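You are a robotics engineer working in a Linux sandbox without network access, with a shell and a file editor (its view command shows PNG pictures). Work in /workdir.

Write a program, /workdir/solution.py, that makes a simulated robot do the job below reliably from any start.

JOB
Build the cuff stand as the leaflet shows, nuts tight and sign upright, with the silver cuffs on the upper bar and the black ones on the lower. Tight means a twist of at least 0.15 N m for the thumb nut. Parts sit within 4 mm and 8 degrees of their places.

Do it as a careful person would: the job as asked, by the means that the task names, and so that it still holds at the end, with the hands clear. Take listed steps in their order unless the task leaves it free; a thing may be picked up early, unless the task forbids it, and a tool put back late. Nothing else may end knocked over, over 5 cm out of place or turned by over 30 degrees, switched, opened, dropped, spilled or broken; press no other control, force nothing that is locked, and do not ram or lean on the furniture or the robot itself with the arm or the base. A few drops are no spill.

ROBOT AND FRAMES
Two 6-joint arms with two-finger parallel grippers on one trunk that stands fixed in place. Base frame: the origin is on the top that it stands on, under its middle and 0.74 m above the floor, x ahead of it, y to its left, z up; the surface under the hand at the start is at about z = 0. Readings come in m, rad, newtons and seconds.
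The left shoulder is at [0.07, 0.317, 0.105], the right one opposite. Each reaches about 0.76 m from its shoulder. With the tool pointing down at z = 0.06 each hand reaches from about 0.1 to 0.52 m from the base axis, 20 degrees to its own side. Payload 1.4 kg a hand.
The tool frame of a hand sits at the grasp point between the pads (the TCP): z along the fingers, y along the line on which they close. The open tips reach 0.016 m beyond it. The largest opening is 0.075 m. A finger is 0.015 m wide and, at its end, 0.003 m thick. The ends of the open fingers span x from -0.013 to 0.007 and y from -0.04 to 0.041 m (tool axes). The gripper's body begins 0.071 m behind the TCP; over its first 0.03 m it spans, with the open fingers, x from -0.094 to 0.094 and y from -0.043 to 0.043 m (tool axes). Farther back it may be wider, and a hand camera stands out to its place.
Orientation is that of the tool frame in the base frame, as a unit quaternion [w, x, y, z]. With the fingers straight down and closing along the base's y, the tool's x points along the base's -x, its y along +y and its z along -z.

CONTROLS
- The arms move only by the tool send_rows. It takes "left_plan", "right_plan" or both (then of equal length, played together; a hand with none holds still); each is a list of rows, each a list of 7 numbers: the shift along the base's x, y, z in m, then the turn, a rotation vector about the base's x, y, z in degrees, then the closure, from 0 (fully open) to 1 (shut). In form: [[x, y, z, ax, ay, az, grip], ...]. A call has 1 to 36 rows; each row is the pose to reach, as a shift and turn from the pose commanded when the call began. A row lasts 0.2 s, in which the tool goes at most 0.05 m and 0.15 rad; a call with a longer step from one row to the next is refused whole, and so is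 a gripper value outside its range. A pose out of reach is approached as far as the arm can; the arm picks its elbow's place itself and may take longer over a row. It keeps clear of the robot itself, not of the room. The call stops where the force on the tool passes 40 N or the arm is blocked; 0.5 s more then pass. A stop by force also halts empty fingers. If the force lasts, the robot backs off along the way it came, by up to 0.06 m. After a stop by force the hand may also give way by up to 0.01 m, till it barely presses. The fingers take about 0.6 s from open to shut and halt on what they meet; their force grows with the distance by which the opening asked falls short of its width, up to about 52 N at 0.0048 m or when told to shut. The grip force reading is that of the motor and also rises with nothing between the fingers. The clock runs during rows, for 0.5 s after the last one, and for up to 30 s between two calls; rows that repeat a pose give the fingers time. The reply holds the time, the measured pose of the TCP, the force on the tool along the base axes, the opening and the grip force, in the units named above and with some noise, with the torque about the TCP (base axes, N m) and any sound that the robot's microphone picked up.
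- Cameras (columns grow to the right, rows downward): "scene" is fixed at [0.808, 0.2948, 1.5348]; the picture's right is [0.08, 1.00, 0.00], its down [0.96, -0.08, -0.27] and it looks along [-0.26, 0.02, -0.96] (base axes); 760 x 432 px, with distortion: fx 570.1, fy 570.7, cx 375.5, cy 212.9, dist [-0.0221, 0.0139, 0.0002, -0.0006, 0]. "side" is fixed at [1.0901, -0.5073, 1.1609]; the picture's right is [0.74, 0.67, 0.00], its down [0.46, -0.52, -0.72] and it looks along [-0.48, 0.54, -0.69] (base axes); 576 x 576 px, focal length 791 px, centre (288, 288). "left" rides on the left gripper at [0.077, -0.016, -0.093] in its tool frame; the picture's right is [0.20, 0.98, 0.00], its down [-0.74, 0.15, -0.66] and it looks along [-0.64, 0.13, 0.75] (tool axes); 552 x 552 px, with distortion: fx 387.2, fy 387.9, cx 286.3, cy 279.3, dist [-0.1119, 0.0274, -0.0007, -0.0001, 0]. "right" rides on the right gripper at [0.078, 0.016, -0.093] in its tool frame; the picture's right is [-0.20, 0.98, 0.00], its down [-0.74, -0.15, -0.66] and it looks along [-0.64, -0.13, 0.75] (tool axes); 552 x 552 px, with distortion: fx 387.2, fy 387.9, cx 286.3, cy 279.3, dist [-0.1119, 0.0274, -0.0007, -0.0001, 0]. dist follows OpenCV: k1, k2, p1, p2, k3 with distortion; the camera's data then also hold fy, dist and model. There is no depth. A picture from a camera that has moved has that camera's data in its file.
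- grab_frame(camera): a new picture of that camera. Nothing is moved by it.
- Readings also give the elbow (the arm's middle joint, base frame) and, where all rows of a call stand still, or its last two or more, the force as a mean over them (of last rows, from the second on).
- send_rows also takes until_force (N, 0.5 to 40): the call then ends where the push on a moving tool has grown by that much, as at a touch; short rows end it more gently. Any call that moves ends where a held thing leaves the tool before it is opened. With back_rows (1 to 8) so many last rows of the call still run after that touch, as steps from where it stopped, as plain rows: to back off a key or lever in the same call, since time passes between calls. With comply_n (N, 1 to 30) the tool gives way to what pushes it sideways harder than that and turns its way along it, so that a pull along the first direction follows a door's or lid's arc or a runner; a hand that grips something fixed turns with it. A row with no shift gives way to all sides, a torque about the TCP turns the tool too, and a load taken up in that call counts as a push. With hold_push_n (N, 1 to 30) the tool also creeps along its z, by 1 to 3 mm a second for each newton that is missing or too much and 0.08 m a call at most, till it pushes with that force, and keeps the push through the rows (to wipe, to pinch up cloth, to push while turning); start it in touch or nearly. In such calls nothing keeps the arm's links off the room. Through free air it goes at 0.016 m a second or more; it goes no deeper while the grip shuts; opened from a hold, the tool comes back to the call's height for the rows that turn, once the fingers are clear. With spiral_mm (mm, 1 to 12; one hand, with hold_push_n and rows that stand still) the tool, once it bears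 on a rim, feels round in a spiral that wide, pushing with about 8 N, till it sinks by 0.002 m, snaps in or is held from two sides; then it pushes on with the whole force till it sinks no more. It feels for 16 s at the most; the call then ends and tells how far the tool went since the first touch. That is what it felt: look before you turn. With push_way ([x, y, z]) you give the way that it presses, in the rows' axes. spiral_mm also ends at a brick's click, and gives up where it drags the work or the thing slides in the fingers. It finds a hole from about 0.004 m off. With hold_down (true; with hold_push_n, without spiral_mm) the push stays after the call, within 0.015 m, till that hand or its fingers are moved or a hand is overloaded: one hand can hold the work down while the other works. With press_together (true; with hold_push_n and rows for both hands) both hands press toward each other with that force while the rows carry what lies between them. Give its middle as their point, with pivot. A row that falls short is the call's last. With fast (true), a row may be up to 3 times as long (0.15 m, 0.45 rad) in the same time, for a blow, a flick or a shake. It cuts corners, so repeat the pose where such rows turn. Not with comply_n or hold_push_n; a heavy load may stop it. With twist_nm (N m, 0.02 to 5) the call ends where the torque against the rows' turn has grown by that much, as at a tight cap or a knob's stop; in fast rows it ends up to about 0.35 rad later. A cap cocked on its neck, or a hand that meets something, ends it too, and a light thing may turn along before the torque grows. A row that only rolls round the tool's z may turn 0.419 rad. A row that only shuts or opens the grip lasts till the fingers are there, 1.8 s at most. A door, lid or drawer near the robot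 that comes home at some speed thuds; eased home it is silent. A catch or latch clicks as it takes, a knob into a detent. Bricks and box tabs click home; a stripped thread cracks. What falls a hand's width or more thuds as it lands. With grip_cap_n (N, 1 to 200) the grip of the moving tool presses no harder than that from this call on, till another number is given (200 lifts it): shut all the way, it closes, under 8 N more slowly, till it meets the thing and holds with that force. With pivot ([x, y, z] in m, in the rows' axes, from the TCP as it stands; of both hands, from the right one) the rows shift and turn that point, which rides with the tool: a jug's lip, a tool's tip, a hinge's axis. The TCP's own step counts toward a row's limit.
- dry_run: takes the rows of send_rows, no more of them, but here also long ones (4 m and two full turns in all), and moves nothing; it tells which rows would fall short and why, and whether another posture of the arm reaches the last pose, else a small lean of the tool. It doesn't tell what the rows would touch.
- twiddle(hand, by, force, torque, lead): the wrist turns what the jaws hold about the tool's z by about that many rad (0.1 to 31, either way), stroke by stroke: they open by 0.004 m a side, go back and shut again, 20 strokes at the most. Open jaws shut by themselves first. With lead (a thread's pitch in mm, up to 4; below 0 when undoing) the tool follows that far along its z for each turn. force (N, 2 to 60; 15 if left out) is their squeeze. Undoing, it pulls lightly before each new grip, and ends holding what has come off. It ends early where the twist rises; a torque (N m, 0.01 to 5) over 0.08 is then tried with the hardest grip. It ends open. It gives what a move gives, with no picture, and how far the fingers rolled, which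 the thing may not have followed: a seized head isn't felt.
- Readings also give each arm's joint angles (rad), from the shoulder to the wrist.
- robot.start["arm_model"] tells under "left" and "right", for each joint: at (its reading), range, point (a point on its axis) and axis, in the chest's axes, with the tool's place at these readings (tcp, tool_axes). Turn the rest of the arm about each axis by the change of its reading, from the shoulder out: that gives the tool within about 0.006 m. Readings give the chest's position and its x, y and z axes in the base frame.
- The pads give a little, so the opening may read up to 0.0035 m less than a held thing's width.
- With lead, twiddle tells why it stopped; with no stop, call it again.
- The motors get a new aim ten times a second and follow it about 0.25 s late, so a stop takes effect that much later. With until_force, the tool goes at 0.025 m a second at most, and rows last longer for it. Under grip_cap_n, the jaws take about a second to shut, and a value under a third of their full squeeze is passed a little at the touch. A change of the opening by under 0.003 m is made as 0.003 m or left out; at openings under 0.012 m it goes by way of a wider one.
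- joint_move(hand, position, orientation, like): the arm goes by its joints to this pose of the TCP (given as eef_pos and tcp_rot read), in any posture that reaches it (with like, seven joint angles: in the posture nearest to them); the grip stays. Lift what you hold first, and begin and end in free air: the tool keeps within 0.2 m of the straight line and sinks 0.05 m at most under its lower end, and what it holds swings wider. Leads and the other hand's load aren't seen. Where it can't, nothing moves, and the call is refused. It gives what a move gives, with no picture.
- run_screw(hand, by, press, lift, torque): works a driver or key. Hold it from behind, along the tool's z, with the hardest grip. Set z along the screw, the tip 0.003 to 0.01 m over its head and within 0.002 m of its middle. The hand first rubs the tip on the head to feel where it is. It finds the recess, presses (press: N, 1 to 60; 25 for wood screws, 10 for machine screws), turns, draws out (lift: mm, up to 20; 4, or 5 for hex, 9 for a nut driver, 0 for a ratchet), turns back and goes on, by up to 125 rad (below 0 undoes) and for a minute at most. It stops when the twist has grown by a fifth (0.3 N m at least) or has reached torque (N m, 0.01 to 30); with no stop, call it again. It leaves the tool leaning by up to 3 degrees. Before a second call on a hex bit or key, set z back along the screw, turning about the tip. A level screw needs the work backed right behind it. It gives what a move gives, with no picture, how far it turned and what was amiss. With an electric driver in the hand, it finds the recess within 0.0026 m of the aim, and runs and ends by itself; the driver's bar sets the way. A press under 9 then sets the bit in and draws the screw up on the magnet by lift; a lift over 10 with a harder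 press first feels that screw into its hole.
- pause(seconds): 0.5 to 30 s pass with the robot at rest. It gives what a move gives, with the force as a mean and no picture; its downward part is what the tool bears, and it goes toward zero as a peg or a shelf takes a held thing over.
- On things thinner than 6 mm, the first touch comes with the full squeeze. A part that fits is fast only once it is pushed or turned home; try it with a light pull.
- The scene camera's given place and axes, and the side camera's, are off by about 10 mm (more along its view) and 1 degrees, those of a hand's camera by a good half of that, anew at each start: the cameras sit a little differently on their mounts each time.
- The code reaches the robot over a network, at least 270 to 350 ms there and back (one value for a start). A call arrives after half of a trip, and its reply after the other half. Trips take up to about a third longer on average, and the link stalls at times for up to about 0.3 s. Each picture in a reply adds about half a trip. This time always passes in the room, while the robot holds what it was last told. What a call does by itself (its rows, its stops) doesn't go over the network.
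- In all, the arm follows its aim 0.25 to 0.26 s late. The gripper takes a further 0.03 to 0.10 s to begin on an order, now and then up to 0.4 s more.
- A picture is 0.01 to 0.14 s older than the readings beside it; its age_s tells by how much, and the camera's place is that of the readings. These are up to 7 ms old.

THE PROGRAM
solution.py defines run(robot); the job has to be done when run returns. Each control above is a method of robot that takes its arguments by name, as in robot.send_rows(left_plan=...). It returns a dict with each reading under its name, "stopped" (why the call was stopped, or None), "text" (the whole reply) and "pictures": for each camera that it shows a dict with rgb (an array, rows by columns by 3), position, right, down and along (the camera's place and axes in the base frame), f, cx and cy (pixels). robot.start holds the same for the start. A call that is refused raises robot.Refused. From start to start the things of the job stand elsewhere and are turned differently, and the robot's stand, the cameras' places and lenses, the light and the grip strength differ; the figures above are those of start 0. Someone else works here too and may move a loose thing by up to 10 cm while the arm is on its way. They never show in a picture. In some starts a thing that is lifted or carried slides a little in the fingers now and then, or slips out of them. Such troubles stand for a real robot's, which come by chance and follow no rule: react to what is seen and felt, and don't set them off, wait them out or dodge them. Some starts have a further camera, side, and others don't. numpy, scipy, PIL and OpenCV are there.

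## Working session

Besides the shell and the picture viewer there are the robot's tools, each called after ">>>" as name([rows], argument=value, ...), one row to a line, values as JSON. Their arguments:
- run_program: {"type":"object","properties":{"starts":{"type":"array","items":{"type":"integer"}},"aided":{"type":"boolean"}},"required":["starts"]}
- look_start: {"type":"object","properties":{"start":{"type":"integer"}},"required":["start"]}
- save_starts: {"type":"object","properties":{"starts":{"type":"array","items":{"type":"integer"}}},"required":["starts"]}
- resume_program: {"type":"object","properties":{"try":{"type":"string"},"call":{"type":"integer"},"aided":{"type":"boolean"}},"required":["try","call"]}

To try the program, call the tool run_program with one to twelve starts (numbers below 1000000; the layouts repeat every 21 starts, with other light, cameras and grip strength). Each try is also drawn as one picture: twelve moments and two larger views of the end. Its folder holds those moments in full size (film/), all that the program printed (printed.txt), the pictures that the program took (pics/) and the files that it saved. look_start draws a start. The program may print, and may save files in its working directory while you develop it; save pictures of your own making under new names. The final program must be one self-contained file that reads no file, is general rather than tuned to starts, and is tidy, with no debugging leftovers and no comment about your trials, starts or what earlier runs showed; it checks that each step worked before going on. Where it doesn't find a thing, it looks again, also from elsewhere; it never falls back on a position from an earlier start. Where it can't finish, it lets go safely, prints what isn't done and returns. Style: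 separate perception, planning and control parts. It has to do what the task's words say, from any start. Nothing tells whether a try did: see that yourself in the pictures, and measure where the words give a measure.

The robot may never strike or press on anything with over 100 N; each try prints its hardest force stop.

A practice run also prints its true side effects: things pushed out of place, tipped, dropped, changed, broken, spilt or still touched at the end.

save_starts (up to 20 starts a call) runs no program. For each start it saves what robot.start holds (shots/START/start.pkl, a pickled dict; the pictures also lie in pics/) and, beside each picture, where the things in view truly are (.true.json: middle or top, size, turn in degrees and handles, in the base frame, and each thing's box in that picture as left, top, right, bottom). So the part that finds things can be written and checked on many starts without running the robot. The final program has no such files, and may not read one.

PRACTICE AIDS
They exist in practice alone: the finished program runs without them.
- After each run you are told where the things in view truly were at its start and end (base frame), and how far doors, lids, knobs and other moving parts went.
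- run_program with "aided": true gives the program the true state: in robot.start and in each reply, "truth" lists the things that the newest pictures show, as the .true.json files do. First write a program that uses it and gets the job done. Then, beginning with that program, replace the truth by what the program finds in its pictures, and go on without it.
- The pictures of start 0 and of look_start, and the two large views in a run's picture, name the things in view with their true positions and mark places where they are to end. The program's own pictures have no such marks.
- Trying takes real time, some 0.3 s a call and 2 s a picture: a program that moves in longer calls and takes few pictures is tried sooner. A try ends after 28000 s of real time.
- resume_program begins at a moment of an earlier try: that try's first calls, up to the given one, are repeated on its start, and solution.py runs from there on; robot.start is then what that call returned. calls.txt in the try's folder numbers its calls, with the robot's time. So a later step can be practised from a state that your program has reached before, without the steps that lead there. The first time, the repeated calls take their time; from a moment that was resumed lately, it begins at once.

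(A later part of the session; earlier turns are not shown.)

```bash
cd /workdir && cat src/g_control.py src/h_skills.py src/i_job.py
```

```text
from f_planning import *  # dev
VERBOSE = True  # dev


# ----------------------------------------------------------------------------------------------
# Control: rows for the left hand. Postures and poses are the true ones, as the belief has them
# ----------------------------------------------------------------------------------------------

def read_pose(reply, side='left'):
    return pose(reply[f'{side}_eef_pos'], Rotation.from_quat(np.roll(reply[f'{side}_tcp_rot'], -1)).as_matrix())


class Hand:
    ROW_SHIFT, ROW_TURN, MOST_ROWS = 0.045, 0.14, 36
    SOFTNESS = 1 / np.array([300, 300, 300, 13, 13, 13])

    def __init__(self, robot, belief):
        self.robot, self.belief, self.arm = robot, belief, belief.arm
        self._read(robot.start)
        self._take_measured_pose()
        self.asked_opening, self.squeeze = belief.opening, 200

    def _read(self, reply):
        self.reply = reply
        self.belief.arrive(self.arm.backward(read_pose(reply)))
        self.belief.opening = reply['left_width']

    def _take_measured_pose(self):
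        self.aim, self.target, self.trim = read_pose(self.reply), self.belief.posture, np.zeros(6)

    @property
    def T(self):
        return self.belief.where(self.belief.hand)

    @property
    def wanted(self):
        """The pose that the tool was last sent to."""
        return self.belief.stand @ self.arm.forward(self.belief.true_postures(self.target))

    @property
    def posture(self):
        return self.belief.true_postures(self.belief.posture)

    def posture_for(self, T):
        return self.arm.backward(inverse(self.belief.stand) @ T)

    def play(self, readings, opening=None, push=0.0, **stops):
        """One row for each posture, given as the joints are to read it. Tells whether a stop came."""
        if opening not in (None, self.asked_opening):
            readings, self.asked_opening = [self.target, *readings], opening
        readings, closure = np.array(readings), np.clip(1 - self.asked_opening / FULL_OPENING, 0, 1)
        load = self.belief.load - push / 9.81
        sag = self.SOFTNESS * (self.arm.weight_torques(readings, load) - self.arm.weight_torques(readings, 0))
        aims = self.arm.forward(readings + self.trim - sag)
        for first in range(0, len(aims), self.MOST_ROWS):
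            part = slice(first, first + self.MOST_ROWS)
            rows = [[*(T[:3, 3] - self.aim[:3, 3]), *rotation_vector(T[:3, :3] @ self.aim[:3, :3].T) / DEG, closure]
                    for T in aims[part]]
            reply = self.robot.send_rows(left_plan=np.array(rows).tolist(), grip_cap_n=self.squeeze, **stops)
            self._read(reply)
            if VERBOSE: print('     >', len(rows), 'rows t', reply['time'], 'trail', np.round(motion_between(self.arm.forward(readings[part][-1]), read_pose(reply))[:3] @ read_pose(reply)[:3, :3].T * 1000, 1), np.round((self.belief.posture - readings[part][-1]) / DEG, 1), 'F', reply['left_contact_force'], 'T', reply['left_torque'], 'w', reply['left_width'], reply['left_grip_force'], *[l for l in reply['text'].split('\n') if not l.startswith(('left_', 'right_', 'chest', 'time', 'left joints allow'))])  # dev
            self.aim, self.target = aims[part][-1], readings[part][-1]
            if reply['stopped'] or 'as far as the arm can' in reply['text']:
                self._take_measured_pose()
                if stops and reply['stopped']:
                    return True
                raise Trouble(f"the arm was stopped ({reply['stopped'] or 'out of reach'})")
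        return False

    def paced(self, corners, pace):
        """Rows that lead through these postures, starting and ending gently."""
        fine = np.vstack([corners[0], *(np.linspace(a, b, int(np.abs(b - a).max() / 0.01) + 2)[1:]
                                        for a, b in zip(corners, corners[1:]))])
        tools = self.arm.forward(fine)
        moved = np.linalg.norm(np.diff(tools[:, :3, 3], axis=0), axis=1)
        turned = np.linalg.norm(np.diff(tools[:, :3, :3], axis=0), axis=(1, 2)) / np.sqrt(2)
        way = np.r_[0, np.cumsum(np.maximum(moved / self.ROW_SHIFT, turned / self.ROW_TURN) / pace + 1e-9)]
        count = int(way[-1] + 2.7)
        speeds = np.minimum(np.minimum(np.arange(count), np.arange(count)[::-1]) * 0.4 + 0.4, 1)
        marks = np.cumsum(speeds) / speeds.sum() * way[-1]
        return np.stack([np.interp(marks, way, joint) for joint in fine.T], axis=1)

    def follow(self, postures, pace=0.95, opening=None):
        """Moves straight in the joints' space from posture to posture, slowing down at each."""
        corners = [self.target, *self.belief.readings_for(np.array(postures))]
        self.play(np.vstack([self.paced(pair, pace) for pair in zip(corners, corners[1:])]), opening)

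    def line(self, *poses, pace=0.3, opening=None, push=0.0, **stops):
        """Moves the tool along straight lines through the poses."""
        steps = [blend(A, B, share) for A, B in zip((self.wanted, *poses), poses) for share in np.linspace(0, 1, 7)[1:]]
        postures = self.posture_for(np.array(steps))
        if np.isnan(postures).any():
            raise Trouble('a pose is out of reach')
        return self.play(self.paced([self.target, *self.belief.readings_for(postures)], pace), opening, push, **stops)

    def learn_trim(self, share=0.6):
        """In free air: from now on, lead the soft joints by a share of what they trail."""
        self.trim = np.clip(self.trim + share * (self.target - self.belief.posture), -0.05, 0.05)

    def settle(self, T, within=0.9 * MM, tries=3):
        """Brings the tool to the pose in free air."""
        self.line(T)
        for _ in range(tries):
            distance, angle = apart(self.T, T)
            if distance < within and angle < within / 0.08:
                break
            self.learn_trim(0.7)
            self.line(T)

    def grip(self, opening, squeeze=200):
        self.squeeze = squeeze
        self.play([self.target], opening)
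from g_control import *  # dev


# ----------------------------------------------------------------------------------------------
# Control: the skills, each of which looks before it acts and checks afterwards
# ----------------------------------------------------------------------------------------------

PROBES = [(0, 0), (-1, 0), (1, 0), (0, 0.8), (0, -0.8), (-2, 0), (2, 0), (-3, 0), (3, 0)]
NUT_OPENING, STIFF, TIGHT = 0.035, 0.12, 0.3


class Worker:
    def __init__(self, robot):
        arm = Arm(robot.start['arm_model']['left'], np.array(robot.start['chest position']))
        self.belief = Belief(arm, arm.backward(read_pose(robot.start)))
        self.eyes, self.planner = Eyes(robot, self.belief), Planner(self.belief)
        self.hand = Hand(robot, self.belief)
        self.held = None

    def held_balls(self):
        if self.held:
            return np.c_[carry(self.held.T, self.held.kind.balls[:, :3]), self.held.kind.balls[:, 3]]

    def travel(self, posture, opening=None):
        if np.isnan(posture).any():
            raise Trouble('a pose is out of reach')
        widest = max(self.belief.opening, opening or 0)
        self.hand.trim *= 0
        self.hand.follow(self.planner.route(self.hand.posture, posture, widest, self.held_balls()), opening=opening)

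    def look(self, *bodies):
        """Takes a picture; tells for each body whether it shows where it is believed to be."""
        belief, eyes = self.belief, self.eyes
        eyes.snap()
        if not self.held and belief.opening > 0.03:
            eyes.see_fingers()
        if belief['base'] not in bodies and eyes.share_in_view(belief['base']) > 0.15:
            eyes.see(belief['base'])
        return [eyes.see(body) for body in bodies]

    def look_at(self, body, distance=0.17):
        point = carry(self.belief.where(body), body.kind.shape.corners.mean(0))
        self.travel(self.planner.viewpoint(point, self.hand.posture, self.belief.opening, distance, body, self.held_balls()))
        return self.look(body)[0]

    def take(self, body, grasp):
        """Grips a part, lifts it a little, and sees how it sits in the fingers."""
        belief, hand = self.belief, self.hand
        self.travel(hand.posture_for(belief.where(body) @ grasp.T @ shift(z=-BACK_OFF)), grasp.opening)
        if not self.look(body)[0]:
            raise Trouble(f'the {body.name} is not where it was')
        hand.settle(belief.where(body) @ grasp.T @ shift(z=-0.02), 1.5 * MM, 1)
        hand.line(belief.where(body) @ grasp.T)
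        hand.grip(0, body.kind.squeeze)
        if not -0.005 < belief.opening - grasp.width < 0.002:
            raise Trouble(f'the fingers did not close on the {body.name}')
        self.hold(body, grasp)
        hand.line(shift(z=LIFT) @ hand.wanted)
        self.check_hold()

    def hold(self, body, grasp):
        """The part now rides with the hand; closing has brought it square between the pads."""
        belief = self.belief
        belief.attach(body, belief.hand)
        self.held, belief.load = body, body.kind.weight
        belief.loosen(body, self.in_fingers((0.5, 3, 0.5), (3, 0.5, 3)))
        frame = belief.between(belief.hand, body) @ grasp.T
        belief.observe(frame, pose(), np.linalg.inv(spread((50, 0.4, 50), (1, 50, 1))))

    def in_fingers(self, shifts_mm, turns_deg):
        """A spread of the held part that is given in the tool's axes."""
        A = adjoint(inverse(self.held.T))
        return A @ spread(shifts_mm, turns_deg) @ A.T

    def check_hold(self, *others):
        """Looks how the held part sits, allowing for a slide."""
        self.belief.loosen(self.held, self.in_fingers(0.1, 0.1))
        self.look(*others)
        if not self.eyes.see(self.held, self.in_fingers((4, 0.3, 4), (1, 6, 1))):
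            raise Trouble(f'the {self.held.name} does not show in the fingers')

    def tool_for(self, T):
        """The tool's pose that puts the held part at T."""
        return T @ inverse(self.held.T)

    def let_go(self, seat=None):
        """Opens the fingers a little and backs them away."""
        belief, hand, body = self.belief, self.hand, self.held
        belief.load = 0.0
        hand.grip(min(belief.opening + LET_GO + 0.002, FULL_OPENING))
        belief.attach(body, seat)
        belief.loosen(body, spread(1, 2))
        self.held = None
        hand.line(hand.wanted @ shift(z=-0.035))

    def set_down(self, way):
        self.travel(self.hand.posture_for(self.tool_for(way[0])))
        self.check_hold()
        self.hand.settle(self.tool_for(shift(z=0.005) @ way[-1]), 1.5 * MM, 1)
        self.hand.line(self.tool_for(shift(z=-0.001) @ way[-1]))
        self.let_go()

    def carry_base(self, plan):
        belief, hand, base = self.belief, self.hand, self.belief['base']
        self.travel(hand.posture_for(shift(z=0.03) @ base.T @ plan.grasp.T), plan.grasp.opening)
        for _ in range(4):
            if not self.look(base)[0]:
                raise Trouble('the base is not where it was')
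            hand.settle(shift(z=0.004) @ base.T @ plan.grasp.T)
            self.look(base)
            hand.line(shift(z=-0.008) @ base.T @ plan.grasp.T)
            sunk = -(hand.T @ inverse(plan.grasp.T) - base.T)[2, 3]
            print('sunk', sunk)  # dev
            hand.grip(0, BASE.squeeze)
            if abs(belief.opening - plan.grasp.width) < 0.003:
                break
            hand.line(shift(z=0.02) @ base.T @ plan.grasp.T, opening=plan.grasp.opening)
        else:
            raise Trouble('the fingertips did not get into the holes of the base')
        belief.attach(base, belief.hand)
        self.held, belief.load = base, BASE.weight
        hand.line(self.tool_for(plan.way[1]))
        hand.line(*map(self.tool_for, plan.way[2:-1]), pace=0.5)
        hand.line(self.tool_for(shift(z=0.001) @ plan.way[-1]))
        belief.load = 0.0
        hand.line(self.tool_for(plan.way[-1]), opening=plan.grasp.opening)
        self.held = None
        belief.place(base, plan.way[-1], spread((4, 4, 0.3), (0.2, 0.2, 3)))
        hand.line(shift(z=0.04) @ hand.wanted)
        if not self.look(base)[0]:
            raise Trouble('the base is not where it was put')

    def shortfall(self, seat, place):
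        """How far the held part is from a place on the seat, in the seat's axes."""
        return (inverse(self.belief.where(seat)) @ self.belief.where(self.held) - place)[:3, 3]

    def insert(self, seat, way):
        """Lowers the held part into or over its seat, trying places around the aim till it enters."""
        belief, hand = self.belief, self.hand
        above, near, _, home = way[:4]
        probe = min(0.006, near[2, 3] - home[2, 3] - 0.002)

        def tool(place, lower=0.0):
            return self.tool_for(belief.where(seat) @ shift(z=-lower) @ place)

        self.travel(hand.posture_for(tool(above)))
        self.check_hold(seat)
        across = unit((inverse(belief.where(seat)) @ hand.T)[:3, 1] * [1, 1, 0])
        for ahead, aside in PROBES:
            off = pose((ahead * np.cross(Z, across) + aside * across) * 2 * MM)
            hand.settle(tool(off @ near))
            self.check_hold(seat)
            print('near', ahead, aside, self.shortfall(seat, off @ near) * 1000)  # dev
            hand.line(tool(off @ near, 0.003 + probe), pace=0.1)
            short = self.shortfall(seat, shift(z=-0.003 - probe) @ near)
            print('entered', short * 1000)  # dev
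            if short[2] < probe / 2:
                hand.line(tool(off @ home, 0.003), pace=0.2)
                print('home', self.shortfall(seat, home) * 1000)  # dev
                self.check_hold(seat)
                print('home', self.shortfall(seat, home) * 1000)  # dev
                if self.shortfall(seat, home)[2] < 0.002:
                    hand.line(tool(off @ home, 0.001))
                    return
            hand.line(tool(off @ near, -0.002))
        raise Trouble(f'the {self.held.name} does not go in')

    def slide_on(self, bar, way):
        """Slides the held cuff over the end of a bar to its place, and lowers it till it hangs."""
        belief, hand = self.belief, self.hand

        def tool(place):
            return self.tool_for(belief.where(bar) @ place)

        belief.loosen(bar.parent, spread(0.3, 1))
        self.travel(hand.posture_for(tool(way[0])))
        self.check_hold(bar)
        for place in way[1:4]:
            for _ in range(3):
                hand.settle(tool(place), 1.2 * MM, 1)
                self.check_hold(bar)
                print('off', self.shortfall(bar, place) * 1000, motion_between(belief.where(bar) @ place, belief.where(self.held))[3:] / DEG)  # dev
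                if np.linalg.norm(self.shortfall(bar, place)) < 0.0025:
                    break
            else:
                raise Trouble(f'the {self.held.name} does not slide on')
        hand.line(tool(way[4]), pace=0.1)

    def screw_down(self, nut, post):
        """Turns a nut down its stud, stroke by stroke, till it sits on the bar and bears the twist."""
        belief, hand = self.belief, self.hand
        (stroke, door), twists = self.planner.nut_stroke(nut), []
        descent = shift(z=-PITCH * MM * (len(stroke) - 1) * STROKE_STEP / (2 * np.pi))
        home = (post.kind.body + BAR_WIDTH + NUT_HEIGHT / 2) * MM

        def tools(first, last):
            return pose(belief.where(nut)[:3, 3]) @ stroke[np.linspace(first, last, abs(last - first) // 3 + 2, dtype=int)]

        self.travel(hand.posture_for(tools(door, door)[0] @ shift(z=-0.03)), NUT_OPENING)
        self.look(nut)
        hand.line(tools(door, door)[0])
        hand.line(*tools(door, 0), pace=0.95)
        stiff = False
        for count in range(round(1.5 * THREAD * MM / -descent[2, 3])):
            if stiff or count % 4 == 0:
                belief.loosen(post, spread(0.1, (0.1, 0.1, 1)))
                belief.loosen(nut, spread(0.5, 0.3))
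                self.look(nut)
                print('STROKE', count, nut.T[:3, 3] * 1000, home)  # dev
                hand.line(tools(0, 0)[0])
            if stiff and nut.T[2, 3] < home + 0.002 and self.bears_twist(belief.where(nut)[:3, 3], np.median(twists)):
                break
            hand.squeeze = NUT.squeeze
            hand.line(*tools(0, len(stroke) - 1), pace=0.95, opening=0, push=1)
            twists.append(hand.reply['left_torque'][2])
            stiff = twists[-1] > np.median(twists) + STIFF
            nut.T = nut.T if stiff else descent @ nut.T
            hand.line(*tools(len(stroke) - 1, 0), pace=0.95, opening=NUT_OPENING)
        else:
            raise Trouble(f'the {nut.name} does not get tight')
        hand.line(*tools(0, door), pace=0.95, opening=NUT_OPENING)
        hand.line(hand.wanted @ shift(z=-0.03))

    def bears_twist(self, centre, friction):
        """With the hardest grip, twists the nut on by small steps; tells whether it has stood firm."""
        hand = self.hand
        hand.grip(0)
        for _ in range(12):
            hand.line(pose(centre) @ turn(Z, -2 * DEG) @ pose(-centre) @ hand.wanted)
            if hand.reply['left_torque'][2] > friction + TIGHT:
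                return True
        hand.grip(NUT_OPENING)
        return False
from h_skills import *  # dev


# ----------------------------------------------------------------------------------------------
# The job
# ----------------------------------------------------------------------------------------------

class Job(Worker):
    def __init__(self, robot):
        super().__init__(robot)
        self.done = []

    def survey(self):
        belief, hand = self.belief, self.hand
        hand.follow([np.r_[max(hand.posture[0], -20 * DEG), hand.posture[1:]]], pace=0.6)
        self.look_at(belief['base'], 0.24)
        waiting = [body for body in belief.things() if body.kind is not BOARD]
        while waiting:
            body = min(waiting, key=lambda body: apart(belief.where(body), hand.T)[0])
            self.look_at(body, 0.22)
            waiting.remove(body)
            waiting = [other for other in waiting if not (self.eyes.share_in_view(other) > 0.8 and self.eyes.see(other))]

    def place_base(self):
        plan = self.planner.base_move()
        if not plan.grasp:
            raise Trouble('no way to turn the base')
        self.carry_base(plan)

    def loose(self, kind):
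        return [body for body in self.belief.things() if body.kind is kind and body.parent is None]

    def make_room(self):
        """Lays aside the parts that the growing stand would hem in."""
        base, planner = self.belief['base'], self.planner
        last_steps = {step.kind: (ways, built) for step, ways, built in imagined(base.T) if step.kind.rests}
        for kind, (ways, built) in last_steps.items():
            for body in self.loose(kind):
                later = planner.room(body).plus(built)
                if apart(body.T, base.T)[0] < 0.25 and planner.take_strain(body, later) > 4:
                    plan = planner.regrasp(kind, body.T, ways, planner.room(body), later)
                    print('aside', body.name, planner.take_strain(body, later), plan.cost)  # dev
                    if plan.grasp:
                        self.take(body, plan.grasp)
                        self.set_down(plan.way)
                        self.look(body)

    def fetch(self, step):
        """Takes up a part for the step, in a grasp that serves it; gives the way in the seat's axes."""
        belief, planner = self.belief, self.planner
        for _ in range(4):
            seat = belief.where(belief[step.seat])
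            ways = [seat @ step.way @ twin for twin in step.kind.twins]
            loose = [body for body in belief.things() if body.kind is step.kind and body.parent is None]
            plan, body = min(((planner.transfer(step.kind, body.T, ways, planner.room(body)), body) for body in loose),
                             key=lambda pair: pair[0].cost)
            print('direct', plan.cost)  # dev
            if plan.cost > 4 and step.kind.rests:
                detour, other = min(((planner.regrasp(step.kind, body.T, ways, *[planner.room(body)] * 2), body) for body in loose),
                                    key=lambda pair: pair[0].cost)
                print('detour', detour.cost)  # dev
                if detour.cost + 2 < plan.cost:
                    self.take(other, detour.grasp)
                    self.set_down(detour.way)
                    self.look(other)
                    continue
            if not plan.grasp:
                raise Trouble(f'no way to take the {step.name}')
            self.take(body, plan.grasp)
            return inverse(seat) @ plan.way
        raise Trouble(f'no way to take the {step.name}')

    def fit(self, step):
        belief, seat = self.belief, self.belief[step.seat]
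        way = self.fetch(step)
        body = self.held
        (self.slide_on if isinstance(step.kind, Cuff) else self.insert)(seat, way)
        if step.kind is NUT:
            self.hand.line(*(self.tool_for(belief.where(seat) @ T) for T in way[4:]), pace=0.6, push=2)
        self.let_go(seat)
        belief.place(body, step.way[-1], spread(1.5, 2), seat)
        body.name = step.name
        self.look(body)
        print('fitted', motion_between(step.way[-1], body.T) * np.repeat([1000, 57.3], 3))  # dev
```

```bash
cd /workdir && cat src/e3_finding.py dev/t15.py dev/drv.py dev/x3.py dev/sim.py dev/p1.py dev/use.sh dev/ov.py
```

```text
from e2_eyes import *  # dev


# ----------------------------------------------------------------------------------------------
# Perception: finding things anywhere on the table by their colours, in a picture from above
# ----------------------------------------------------------------------------------------------

# Brightness, redness and yellowness against the board's (logarithms), and how much each varies.
MATERIALS = {
    'board': ((-0.1, 0.0, 0.0), (0.3, 0.045, 0.05)),
    'pale wood': ((0.05, 0.19, 0.16), (0.25, 0.05, 0.06)),
    'dark wood': ((-0.35, 0.4, 0.2), (0.3, 0.07, 0.08)),
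    'velvet': ((-0.47, 0.88, -0.2), (0.4, 0.2, 0.13)),
    'brass': ((-0.15, 0.23, 0.54), (0.45, 0.06, 0.14)),
    'glare': ((0.6, 0.08, 0.1), (0.15, 0.07, 0.2)),
    'black': ((-0.8, 0.1, -0.02), (0.25, 0.05, 0.06)),
    'silver': ((-0.1, 0.1, -0.01), (0.25, 0.04, 0.06)),
}
SHEEN = {'brass': ('brass', 'glare')}
Look = namedtuple('Look', 'height period patches')


def post_look(body):
    half = body / 2
    return Look(0.018, 360, [('dark wood', 1, (-half, half), (-9, 9)),
                             ('brass', 0.5, (half + 2, half + SPIGOT + 4), (-4, 4))])


# How each kind looks from above as it lies: patches of (material, weight, x range, y range in mm).
LOOKS = {
    BASE: Look(0.026, 360, [('dark wood', 1, (-99, 99), (-77, 77)), ('hole', 0.1, (-6, 6), (SHORT_Y - 6, SHORT_Y + 6)),
                            ('hole', 0.1, (-6, 6), (TALL_Y - 6, TALL_Y + 6))]),
    BAR: Look(0.03, 180, [('velvet', 1, (-112, -19), (-22, 22)), ('velvet', 1, (19, 112), (-22, 22)),
                          ('dark wood', 0.3, (-15, 15), (-22, 22))]),
    TALL_POST: post_look(TALL_BODY),
    SHORT_POST: post_look(SHORT_BODY),
    BLACK_CUFF: Look(0.04, 180, [('black', 1, (-22, 22), (-31, 31))]),
    SILVER_CUFF: Look(0.04, 180, [('silver', 1, (-22, 22), (-31, 31))]),
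    HOLDER: Look(0.014, 180, [('pale wood', 1, (-29, 29), (-19, 19))]),
    NUT: Look(0.012, 1, [('brass', 1, (-10, 10), (-10, 10))]),
}
Find = namedtuple('Find', 'score T')


class Overview:
    """A picture, laid out as a map of the table that tells of each spot what it seems made of."""
    CELL, CORNER, CELLS = 0.0025, np.array([0.0, -0.3]), (310, 530)

    def __init__(self, picture, camera):
        self.camera = camera
        self.picture = picture.shrunk(min(1.0, camera[2, 3] / picture.focal[0] / 0.002), picture.rgb)
        red, green, blue = np.moveaxis(np.log(cv2.GaussianBlur(self.picture.rgb, (0, 0), 1.0) + 8), 2, 0)
        self.tones = np.dstack([(red + green + blue) / 3, red - green, green - blue])
        self.open = np.ones(red.shape, np.float32)
        self.shares = {}

    def pixels(self, points):
        return self.picture.project(carry(inverse(self.camera), points))

    def plan(self, image, z):
        """An image of the picture's size as a map of the level z, with zeros out of view."""
        spots = self.CORNER + self.CELL * np.moveaxis(np.indices(self.CELLS), 0, 2)
        pixels = self.pixels(np.dstack([spots, np.full(self.CELLS, z)]))
        return np.float32(sample(image, pixels) * self.picture.contains(pixels, 0))

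    def stencil(self, xs, ys, yaw, radius, grow=0):
        """How much of each cell about the origin a turned rectangle (mm) covers."""
        cell = self.CELL / MM
        u, v = np.indices((2 * int(radius / cell) + 1,) * 2) - int(radius / cell)
        x, y = cell * (u * np.cos(yaw) + v * np.sin(yaw)), cell * (v * np.cos(yaw) - u * np.sin(yaw))
        inside = np.min([x - xs[0], xs[1] - x, y - ys[0], ys[1] - y], axis=0) + grow
        return np.float32(np.clip(inside / cell + 0.5, 0, 1))

    def peak(self, scores, yaws):
        k, i, j = np.unravel_index(scores.argmax(), scores.shape)
        return Find(scores[k, i, j], shift(*self.CORNER + self.CELL * np.array([i, j])) @ turn(Z, yaws[k]))

    def find_board(self):
        """The rectangle that is greenest against its surroundings."""
        seen, redness = self.plan(self.open, BOARD_TOP), self.plan(self.tones[..., 1], BOARD_TOP)
        least = np.percentile(redness[seen > 0.5], 8)
        green = np.float32(np.clip(1 - (redness - least) / 0.07, -1, 1) * seen)
        yaws, scores = np.arange(75, 105.1, 0.75) * DEG, []
        for yaw in yaws:
            inner, outer = (self.stencil((-414, 414), (-164, 164), yaw, 490, grow) for grow in (0, 25))
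            rim = outer - inner
            scores.append(cv2.filter2D(green, -1, inner / inner.sum() - rim / rim.sum(), borderType=cv2.BORDER_CONSTANT))
        best = self.peak(np.array(scores) / 2, yaws)
        return best._replace(T=shift(z=BOARD_TOP) @ best.T)

    def hide(self, outlines, margin=0.0):
        """Leaves out of account what lies within each set of points."""
        for points in outlines:
            ahead = carry(inverse(self.camera), points)
            if (ahead[:, 2] > 0.02).all():
                hull = cv2.convexHull(np.int32(np.round(self.picture.project(ahead))))
                cv2.fillConvexPoly(self.open, hull, 0)
                cv2.polylines(self.open, [hull], True, 0, 1 + round(2 * margin * self.picture.focal[0] / ahead[:, 2].mean()))

    def sort_colours(self, board):
        """Tells the materials apart by their colours against the board's; False if too little of it shows."""
        spots = self.pixels(carry(board, np.mgrid[-0.4:0.4:0.01, -0.15:0.15:0.01, :1].reshape(3, -1).T))
        spots = spots[self.picture.contains(spots) & (sample(self.open, spots) > 0.5)]
        if len(spots) < 60:
            return False
        tones = sample(self.tones, spots)
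        tones = self.tones - np.median(tones[tones[:, 1] < np.percentile(tones[:, 1], 15) + 0.05], axis=0)
        grey = np.log(self.picture.rgb.mean(2) + 8)
        grain = np.sqrt(cv2.GaussianBlur((grey - cv2.GaussianBlur(grey, (0, 0), 1.3)) ** 2, (0, 0), 1.5))
        likely = {name: (1 + (((tones - mean) / deviation) ** 2).sum(2) / 6) ** -4.5
                  for name, (mean, deviation) in MATERIALS.items()}
        total = sum(likely.values()) + 0.01
        self.shares = {name: np.float32(sum(likely[n] for n in SHEEN.get(name, [name])) / total) for name in likely}
        for name in ('black', 'silver'):
            self.shares[name] *= np.clip(grain / 0.06 - 0.7, 0, 1)
        self.shares['hole'] = np.float32(np.clip(-0.6 - tones[..., 0], 0, 0.5) * 2)
        return True

    def scores(self, kind, yaws):
        """For each turn and spot, how well the kind's patches are filled, less what spills round them."""
        look = LOOKS[kind]
        radius = max(np.hypot(np.abs(xs).max(), np.abs(ys).max()) for _, _, xs, ys in look.patches) + 14
        weight = sum(patch[1] for patch in look.patches)
        scores = np.zeros((len(yaws), *self.CELLS), np.float32)
        for material in sorted({patch[0] for patch in look.patches}):
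            plan = self.plan(self.shares[material] * self.open, BOARD_TOP + look.height)
            patches = [patch[1:] for patch in look.patches if patch[0] == material]
            for k, yaw in enumerate(yaws):
                inner, near, far = ([self.stencil(xs, ys, yaw, radius, grow) for _, xs, ys in patches] for grow in (0, 3, 12))
                rim = np.max(far, axis=0) - np.max(near, axis=0)
                kernel = sum(share * (area / area.sum() - rim / rim.sum()) for (share, _, _), area in zip(patches, inner))
                scores[k] += cv2.filter2D(plan, -1, kernel / weight, borderType=cv2.BORDER_CONSTANT)
        return scores

    def find(self, kind, board, count=4):
        """The likeliest poses of such a thing lying on or beside the board."""
        yaws = np.arange(0, LOOKS[kind].period, 5 if kind.shape.radius > 0.1 else 10) * DEG
        spots = self.CORNER + self.CELL * np.moveaxis(np.indices(self.CELLS), 0, 2)
        local = (spots - board[:2, 3]) @ board[:2, :2]
        scores, finds = self.scores(kind, yaws) * (np.abs(local) < [0.54, 0.3]).all(2), []
        for _ in range(count):
            score, T = self.peak(scores, yaws)
            finds.append(Find(score, shift(z=BOARD_TOP) @ T @ kind.rests[0]))
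            local = (spots - T[:2, 3]) @ T[:2, :2]
            for _, _, xs, ys in LOOKS[kind].patches:
                scores[:, (np.abs(local / MM - np.mean([xs, ys], 1)) < np.ptp([xs, ys], axis=1) / 2 + 15).all(2)] = 0
        return finds
import os; os.environ['OMP_NUM_THREADS']=os.environ['OPENBLAS_NUM_THREADS']='1'
from t14 import *
HOLDER.rests=[pose()]
cam=sys.argv[1]
ORDER=[('base',1),('bar',2),('tall',1),('short',1),('black',2),('silver',2),('holder',1),('nut',2)]
for s in map(int,sys.argv[2:]):
    t0=time.time(); pic,C,m=true_cam(s,cam); L=layout(s%21); D=dict(L); d=start(s); b,pl=world(s%21)
    ov=Overview(pic,C); q=b.arm.backward(read_pose(d)); c,r=b.arm.link_balls(q); T=b.arm.forward(q)
    c=np.vstack([c,carry(T,PALM_BALLS[:,:3]),carry(T,opened_fingers(.075))]); r=np.r_[r,PALM_BALLS[:,3],FINGER_BALLS[:,3]]
    cube=unit(np.array(list(itertools.product((-1,0,1),repeat=3))))
    ov.hide([x+k*cube for x,k in zip(c,r)],.01)
    f=ov.find_board(); e=motion_between(D['board'],f.T)*K; o='%2d board %.2f %.0f,%.0f'%(s,f.score,np.hypot(*e[:2]),e[5]); board=f.T
    pl.keep_out(board,read_pose(d,'right')); ov.hide([carry(T,x.corners) for sh,T in pl.fixtures for x in sh.solids]); ov.sort_colours(board)
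    for k,n in ORDER:
        kind=KINDS[k]; fs=ov.find(kind,board,n+1); o+=' |'+k[:3]
        for f in fs[:n]:
            Ts=[T for kk,T in L if kk==k]
            if not Ts: o+=' %.2f?'%f.score; continue
            Tt=min(Ts,key=lambda T:np.linalg.norm(T[:2,3]-f.T[:2,3])); ax=2 if k in('tall','short') else 0
            dist=np.linalg.norm(Tt[:2,3]-f.T[:2,3])*1000; ang=wrap(heading(Tt[:3,ax])-heading(f.T[:3,ax]),LOOKS[kind].period*DEG)/DEG
            o+=' %.0f'%(f.score*100)+('' if dist<8 and abs(ang)<12 else '(%.0f,%.0f)'%(dist,ang))
            if dist<30: ov.hide([carry(f.T,x.corners) for x in kind.shape.solids],.003)
        o+=' /%.0f'%(fs[n].score*100)
    print(o,'%.0fs'%(time.time()-t0),flush=True)
"""dev only: runs the job with checkpoints and overlays"""
from aid import *
from i_job import *
import glob,traceback
class Counter:
    def __init__(s,robot,n=0): s.r=robot; s.n=n; s.start=robot.start; s.Refused=robot.Refused; s.truth=[]; s.time=robot.start.get('time',0)
    def __getattr__(s,name):
        def f(**k):
            s.n+=1; out=getattr(s.r,name)(**k); s.last=name; s.time=out.get('time',s.time)
            if out.get('truth'): s.truth=out['truth']
            return out
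        return f
NAMES={v:k for k,v in KINDS.items()}
def save(job,robot,tag):
    job.hand.play([job.hand.target]); b=job.belief; h=job.hand
    idx=lambda x:None if x is None else -1 if x is b.hand else b.bodies.index(x)
    st=dict(tag=tag,n=robot.n,time=h.reply['time'],pos=h.reply['left_eef_pos'],model=robot.start['arm_model'],errors=b.errors,P=b.P,load=b.load,
        bodies=[(x.name,NAMES.get(x.kind),x.T,idx(x.parent)) for x in b.bodies],hand=(h.aim,h.target,h.trim,h.asked_opening,h.squeeze),held=idx(job.held),done=job.done,posture=b.posture)
    pickle.dump(st,open('ck_%04d.pkl'%robot.n,'wb')); print('== CHECKPOINT',tag,'call',robot.n,'t',st['time'],flush=True)
def load(raw):
    t=raw.start['time']
    for f in sorted(glob.glob('/workdir/runs/*/ck_*.pkl'))[::-1]:
        st=pickle.load(open(f,'rb'))
        if abs(st['time']-t)<3 and np.abs(np.subtract(st['pos'],raw.start['left_eef_pos'])).max()<.004: break
    else: raise SystemExit('no checkpoint for t=%s'%t)
    print('resumed',f,st['tag'],np.subtract(st['pos'],raw.start['left_eef_pos'])*1000); robot=Counter(raw,st['n']); robot.start=dict(raw.start,arm_model=st['model']); job=Job(robot); b=job.belief; h=job.hand
    for name,k,T,p in st['bodies'][len(b.bodies):]: b.add(name,KINDS.get(k))
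    get=lambda i:None if i is None else b.hand if i<0 else b.bodies[i]
    for x,(name,k,T,p) in zip(b.bodies,st['bodies']): x.name,x.T,x.parent=name,T,get(p)
    b.errors,b.P,b.load,b.posture=st['errors'],st['P'],st['load'],st['posture']; h.aim,h.target,h.trim,h.asked_opening,h.squeeze=st['hand']; job.held=get(st['held']); job.done=st['done']
    job.planner.keep_out(b['board'].T,read_pose(raw.start,'right'))
    return robot,job
def overlays(job,robot):
    eyes=job.eyes; b=job.belief; snap=eyes.snap; see=eyes.see; cur={}
    def snap2():
        snap(); cur.update(n=robot.n,items={}); print('    PIC',robot.n)
    def see2(body,*a,**k):
        r=see(body,*a,**k); cur['items'][body]=r
        rec=[(x.name,NAMES[x.kind],b.between(b.camera,x).T,cur['items'].get(x)) for x in b.things()]
        pickle.dump(dict(things=rec,opening=b.opening,camera=b.camera.T,world=b.where(b.camera),truth=robot.truth),open('v_%03d.pkl'%cur['n'],'wb')); return r
    eyes.snap=snap2; eyes.see=see2
def begin(raw):
    if raw.start.get('time',0)>1: robot,job=load(raw)
    else:
        robot=Counter(raw); job=Job(robot); b=job.belief
        from p1 import layout
        s=int(os.getcwd().split('start')[-1])%21
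        for k,T in layout(s):
            flat=T[2,2]>.999 or k in('short','tall')
            b.place(b.add(k,KINDS[k]),T,level_spread(T,(3,3,.3 if flat else 3),(.2,.2,2) if flat else 8))
        job.planner.keep_out(b['board'].T,read_pose(raw.start,'right'))
    overlays(job,robot); return robot,job
def steps(job,robot,todo):
    for name,f in todo:
        if name in job.done: continue
        print('==== STEP',name,flush=True); f(); job.done.append(name); save(job,robot,name)
from drv import *
def run(raw):
    out=sys.stdout; sys.stdout=open('log.txt','w',buffering=1)
    robot,job=begin(raw); b=job.belief
    todo=[('survey',job.survey),('base',job.place_base),('room',job.make_room)]
    for s in LEAFLET:
        todo.append((s.name,lambda s=s:job.fit(s)))
        if s.kind is NUT: todo.append((s.name+' tight',lambda s=s:job.screw_down(b[s.name],b[s.seat])))
    try: steps(job,robot,todo)
    except Trouble as e: traceback.print_exc(file=sys.stdout); print('TROUBLE',e,'after',job.done[-1:],file=out)
"""dev only: runs the real job code without physics or pictures, to test the planning. python3 dev/sim.py [-v] layouts..."""
import os; os.environ['OMP_NUM_THREADS']=os.environ['OPENBLAS_NUM_THREADS']='1'
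from aid import *
import g_control; g_control.VERBOSE=False
from i_job import *
from p1 import layout
from truth import start
import traceback,io,contextlib
POOLS={}
def make(s,jitter=0):
    class R: pass
    r=R(); r.start=start(s%21); job=Job(r); b=job.belief; h=job.hand; job.planner.pools=POOLS
    rnd=np.random.default_rng(s); b.errors*=0
    for k,T in layout(s%21): b.place(b.add(k,KINDS[k]),T,spread(1,1))
    if s>=21:
        job.planner.random=rnd; b.errors[0]=rnd.standard_normal(6)*b.OFFSET_DOUBT; b.foot.T=b.foot.T@shift(*rnd.standard_normal(2)*.006)
        for x in rnd.permutation([x for x in b.things() if x.kind.rests])[:2]:
            for _ in range(50):
                T=shift(*rnd.uniform(-.07,.07,2))@x.T; c=carry(inverse(b['board'].T)@T,x.kind.shape.corners)
                if job.planner.room(x).side_gaps(x.kind,T[None])[0]>.005 and (np.abs(c[:,:2])<[.42,.17]).all(): x.T=T; break
    b.P*=1e-4
    job.planner.keep_out(b['board'].T,read_pose(r.start,'right'))
    job.t=0; job.pics=0; job.worst=(1,''); job.tag=''
    def play(readings,opening=None,push=0.,**stops):
        q=np.array(readings); job.t+=.2*len(q)+.9
        if (np.minimum(q-b.arm.limits[:,0],b.arm.limits[:,1]-q)<0).any(): raise Trouble('JOINT LIMIT')
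        if opening is not None:
            h.asked_opening=opening
            if opening>0: b.opening=opening
            else: b.opening=job.width
        h.target=b.posture=q[-1]; tight=[x for x in b.things() if x.kind is NUT and x.parent not in(None,b.hand) and apart(b.where(x),h.T)[0]<.03]
        tz=.08
        if tight:
            x=tight[0]
            if x.T[2,3]<(x.parent.kind.body+52.2)*MM: tz=.5
        h.reply={'left_torque':[0,0,tz],'time':job.t}; return False
    h.play=play; job.width=.02
    class E:
        def snap(s): job.pics+=1
        def see_fingers(s): pass
        def share_in_view(s,x): return 1.
        def see(s,x,*a,**k): b.P*=1e-4; return True
    job.eyes=E()
    take,cb,sd=job.take,job.carry_base,job.screw_down
    def take2(body,grasp): job.width=grasp.width-.001; take(body,grasp)
    def cb2(plan): job.width=plan.grasp.width; cb(plan)
    def sd2(*a): job.width=.023; sd(*a)
    job.take,job.carry_base,job.screw_down=take2,cb2,sd2
    return job
if __name__=='__main__':
  V='-v' in sys.argv
  for s in [int(a) for a in sys.argv[1:] if a!='-v']:
    job=make(s); b=job.belief; t0=time.time(); out=io.StringIO(); res='OK'
    try:
        with contextlib.redirect_stdout(out):
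            job.survey(); print('@base',end=' '); job.place_base(); job.make_room()
            for st in LEAFLET:
                print('@'+st.name.replace(' ','_'),end=' '); job.fit(st)
                if st.kind is NUT: job.screw_down(b[st.name],b[st.seat])
    except Trouble as e:
        res='FAIL %s'%e
        if V: traceback.print_exc()
    W=b['base'].T; v=W[:3,3]-b.arm.foot
    log=' '.join(l if not l[-1].isdigit() else ' '.join(l.split()[:-1])+' %.1f'%float(l.split()[-1]) for l in out.getvalue().split('\n') if l.startswith(('@','direct','detour','aside'))).replace('direct ','').replace('detour ','/')
    print(s,res,'| r %.2f brg %.0f rel %.0f'%(np.linalg.norm(v[:2]),heading(v)/DEG,wrap(heading(W[:3,1])-heading(v))/DEG),'sim %.0fs pics %d cpu %.0fs |'%(job.t,job.pics,time.time()-t0),log,flush=True)
from aid import *
from truth import things,start
def layout(s):
    ts=things(s)
    for k in (s+21,):
        if k<40: ts+=[t for t in things(k) if not any(np.linalg.norm(np.subtract(t['centre'],o['centre']))<.004 and t['name']==o['name'] for o in ts)]
    L=true_poses(ts); D=dict(L)
    if 'holder' not in D and 'sign' in D: L.append(('holder',D['sign']@shift(z=-.0275)))
    if 'board' not in D and 'sign' in D: L.append(('board',shift(*(D['sign'][:2,3]-[.095,.07]),.009)@turn(Z,np.pi/2)))
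    return L
def world(s):
    d=start(1); arm=Arm(d['arm_model']['left'],np.array(d['chest position']))
    b=Belief(arm,np.zeros(6)); b.errors*=0; b.P*=1e-4; pl=Planner(b)
    for k,T in layout(s): b.place(b.add(k,KINDS[k]),T,spread(1,1))
    pl.keep_out(b['board'].T,read_pose(d,'right')); return b,pl
if __name__=='__main__':
  pools={}
  for s in map(int,sys.argv[1:]):
    b,pl=world(s); pl.pools=pools; t0=time.time(); base=b['base']
    o='now %.1f'%pl.stand_strain(base.T); p=pl.base_move()
    if not p.grasp: print(s,o,'NO BASE MOVE'); continue
    W=p.way[-1]; v=W[:3,3]-b.arm.foot
    o+=' base %.1f (%.1f) lift %.0f move %.0f r %.2f rel %.0f %.0fs|'%(p.cost,pl.stand_strain(W),(p.way[1][2,3]-W[2,3])*1000,apart(W,base.T)[0]*1000,np.linalg.norm(v[:2]),wrap(heading(W[:3,1])-heading(v))/DEG,time.time()-t0); base.T=W
    places={'base':W}; done=[]
    for step in LEAFLET:
        way=places[step.seat]@step.way; places[step.name]=way[-1]; ways=[way@t for t in step.kind.twins]
        c=[(pl.transfer(step.kind,x.T,ways,pl.room(x)).cost,i,x) for i,x in enumerate(b.things()) if x.kind is step.kind and x not in done]
        if not c: continue
        cost,_,body=min(c); o+=' %s %.1f'%(body.name,cost)
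        if cost>4 and step.kind.rests: o+='/%.1f'%pl.regrasp(step.kind,body.T,ways,pl.room(body)).cost
        body.T=way[-1]; done.append(body)
        if step.kind is NUT: st=pl.nut_stroke(body); o+='[%d@%.0f]'%(6*len(st)-6,180-lean(st[0])/DEG)
    print(s,o,'%.0fs'%(time.time()-t0),flush=True)
#!/bin/bash
# make solution.py a stub that runs a dev script
echo "import sys; sys.path[:0]=['/workdir/src','/workdir/dev']
from $1 import run" > /workdir/solution.py
"""python3 dev/ov.py run cols scale calls... : overlays of the belief on a run's pictures -> dev/m.png"""
from aid import *
from mont import mont
import glob
def rundir(n):
    n,_,s=str(n).partition('_'); return glob.glob('/workdir/runs/%03d_start%s'%(int(n),s or '*'))[0]
def logfile(d): return f'{d}/log.txt' if os.path.exists(f'{d}/log.txt') else f'{d}/printed.txt'
def picture(run,n,cam='left'):
    d=rundir(run); fs=sorted(glob.glob(f'{d}/pics/*_{cam}.json')); vs=sorted(glob.glob(f'{d}/v_*.pkl'))
    ns=[int(l.split()[1]) for l in open(logfile(d)) if l.startswith('    PIC')]; f=fs[len(fs)-len(ns)+ns.index(n)]
    j=json.load(open(f)); j['rgb']=cv2.imread(f[:-4]+'png')[:,:,::-1]; return Picture(j)
def view(run,n):
    v=pickle.load(open(f'{rundir(run)}/v_{n:03d}.pkl','rb')); hs=hand_shape(v['opening'])[0]
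    v['screens']=lambda i:[(hs,inverse(v['camera']),.0008)]+[(KINDS[k].shape,T,.0007) for j,(_,k,T,_) in enumerate(v['things']) if j!=i and k!='board']
    return v
if __name__=='__main__':
    run,cols,sc=sys.argv[1],int(sys.argv[2]),float(sys.argv[3]); ims=[]
    for n in map(int,sys.argv[4:]):
        v=view(run,n); im=draw(picture(run,n),[(KINDS[k].shape,T,v['screens'](i),{True:(0,255,0),False:(0,0,255),None:(255,200,0)}[None if r is None else bool(r)]) for i,(_,k,T,r) in enumerate(v['things']) if k!='board'],sc)
        cv2.putText(im,str(n),(4,14),0,.5,(0,255,255),1); ims.append(im)
    mont(ims,'/workdir/dev/m.png',cols)
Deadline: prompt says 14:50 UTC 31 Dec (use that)
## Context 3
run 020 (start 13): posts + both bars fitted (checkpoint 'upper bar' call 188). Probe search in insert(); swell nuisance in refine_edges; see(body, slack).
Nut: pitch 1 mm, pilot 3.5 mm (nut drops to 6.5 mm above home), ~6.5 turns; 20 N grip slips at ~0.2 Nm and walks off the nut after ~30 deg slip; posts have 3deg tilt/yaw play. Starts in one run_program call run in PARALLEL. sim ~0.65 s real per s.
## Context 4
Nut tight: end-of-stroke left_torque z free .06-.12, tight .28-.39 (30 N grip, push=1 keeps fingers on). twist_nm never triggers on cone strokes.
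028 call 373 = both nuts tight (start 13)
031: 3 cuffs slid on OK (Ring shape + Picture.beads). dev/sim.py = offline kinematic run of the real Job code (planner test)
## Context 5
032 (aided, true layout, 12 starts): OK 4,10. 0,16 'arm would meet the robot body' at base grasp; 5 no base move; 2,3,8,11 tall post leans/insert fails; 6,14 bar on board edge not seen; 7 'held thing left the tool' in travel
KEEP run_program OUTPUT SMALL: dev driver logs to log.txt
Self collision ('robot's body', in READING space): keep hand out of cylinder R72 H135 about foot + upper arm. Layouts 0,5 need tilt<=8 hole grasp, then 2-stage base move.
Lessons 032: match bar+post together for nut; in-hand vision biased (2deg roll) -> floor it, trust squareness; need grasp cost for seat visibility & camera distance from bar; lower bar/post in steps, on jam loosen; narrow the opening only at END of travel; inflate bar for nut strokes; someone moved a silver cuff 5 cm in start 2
```

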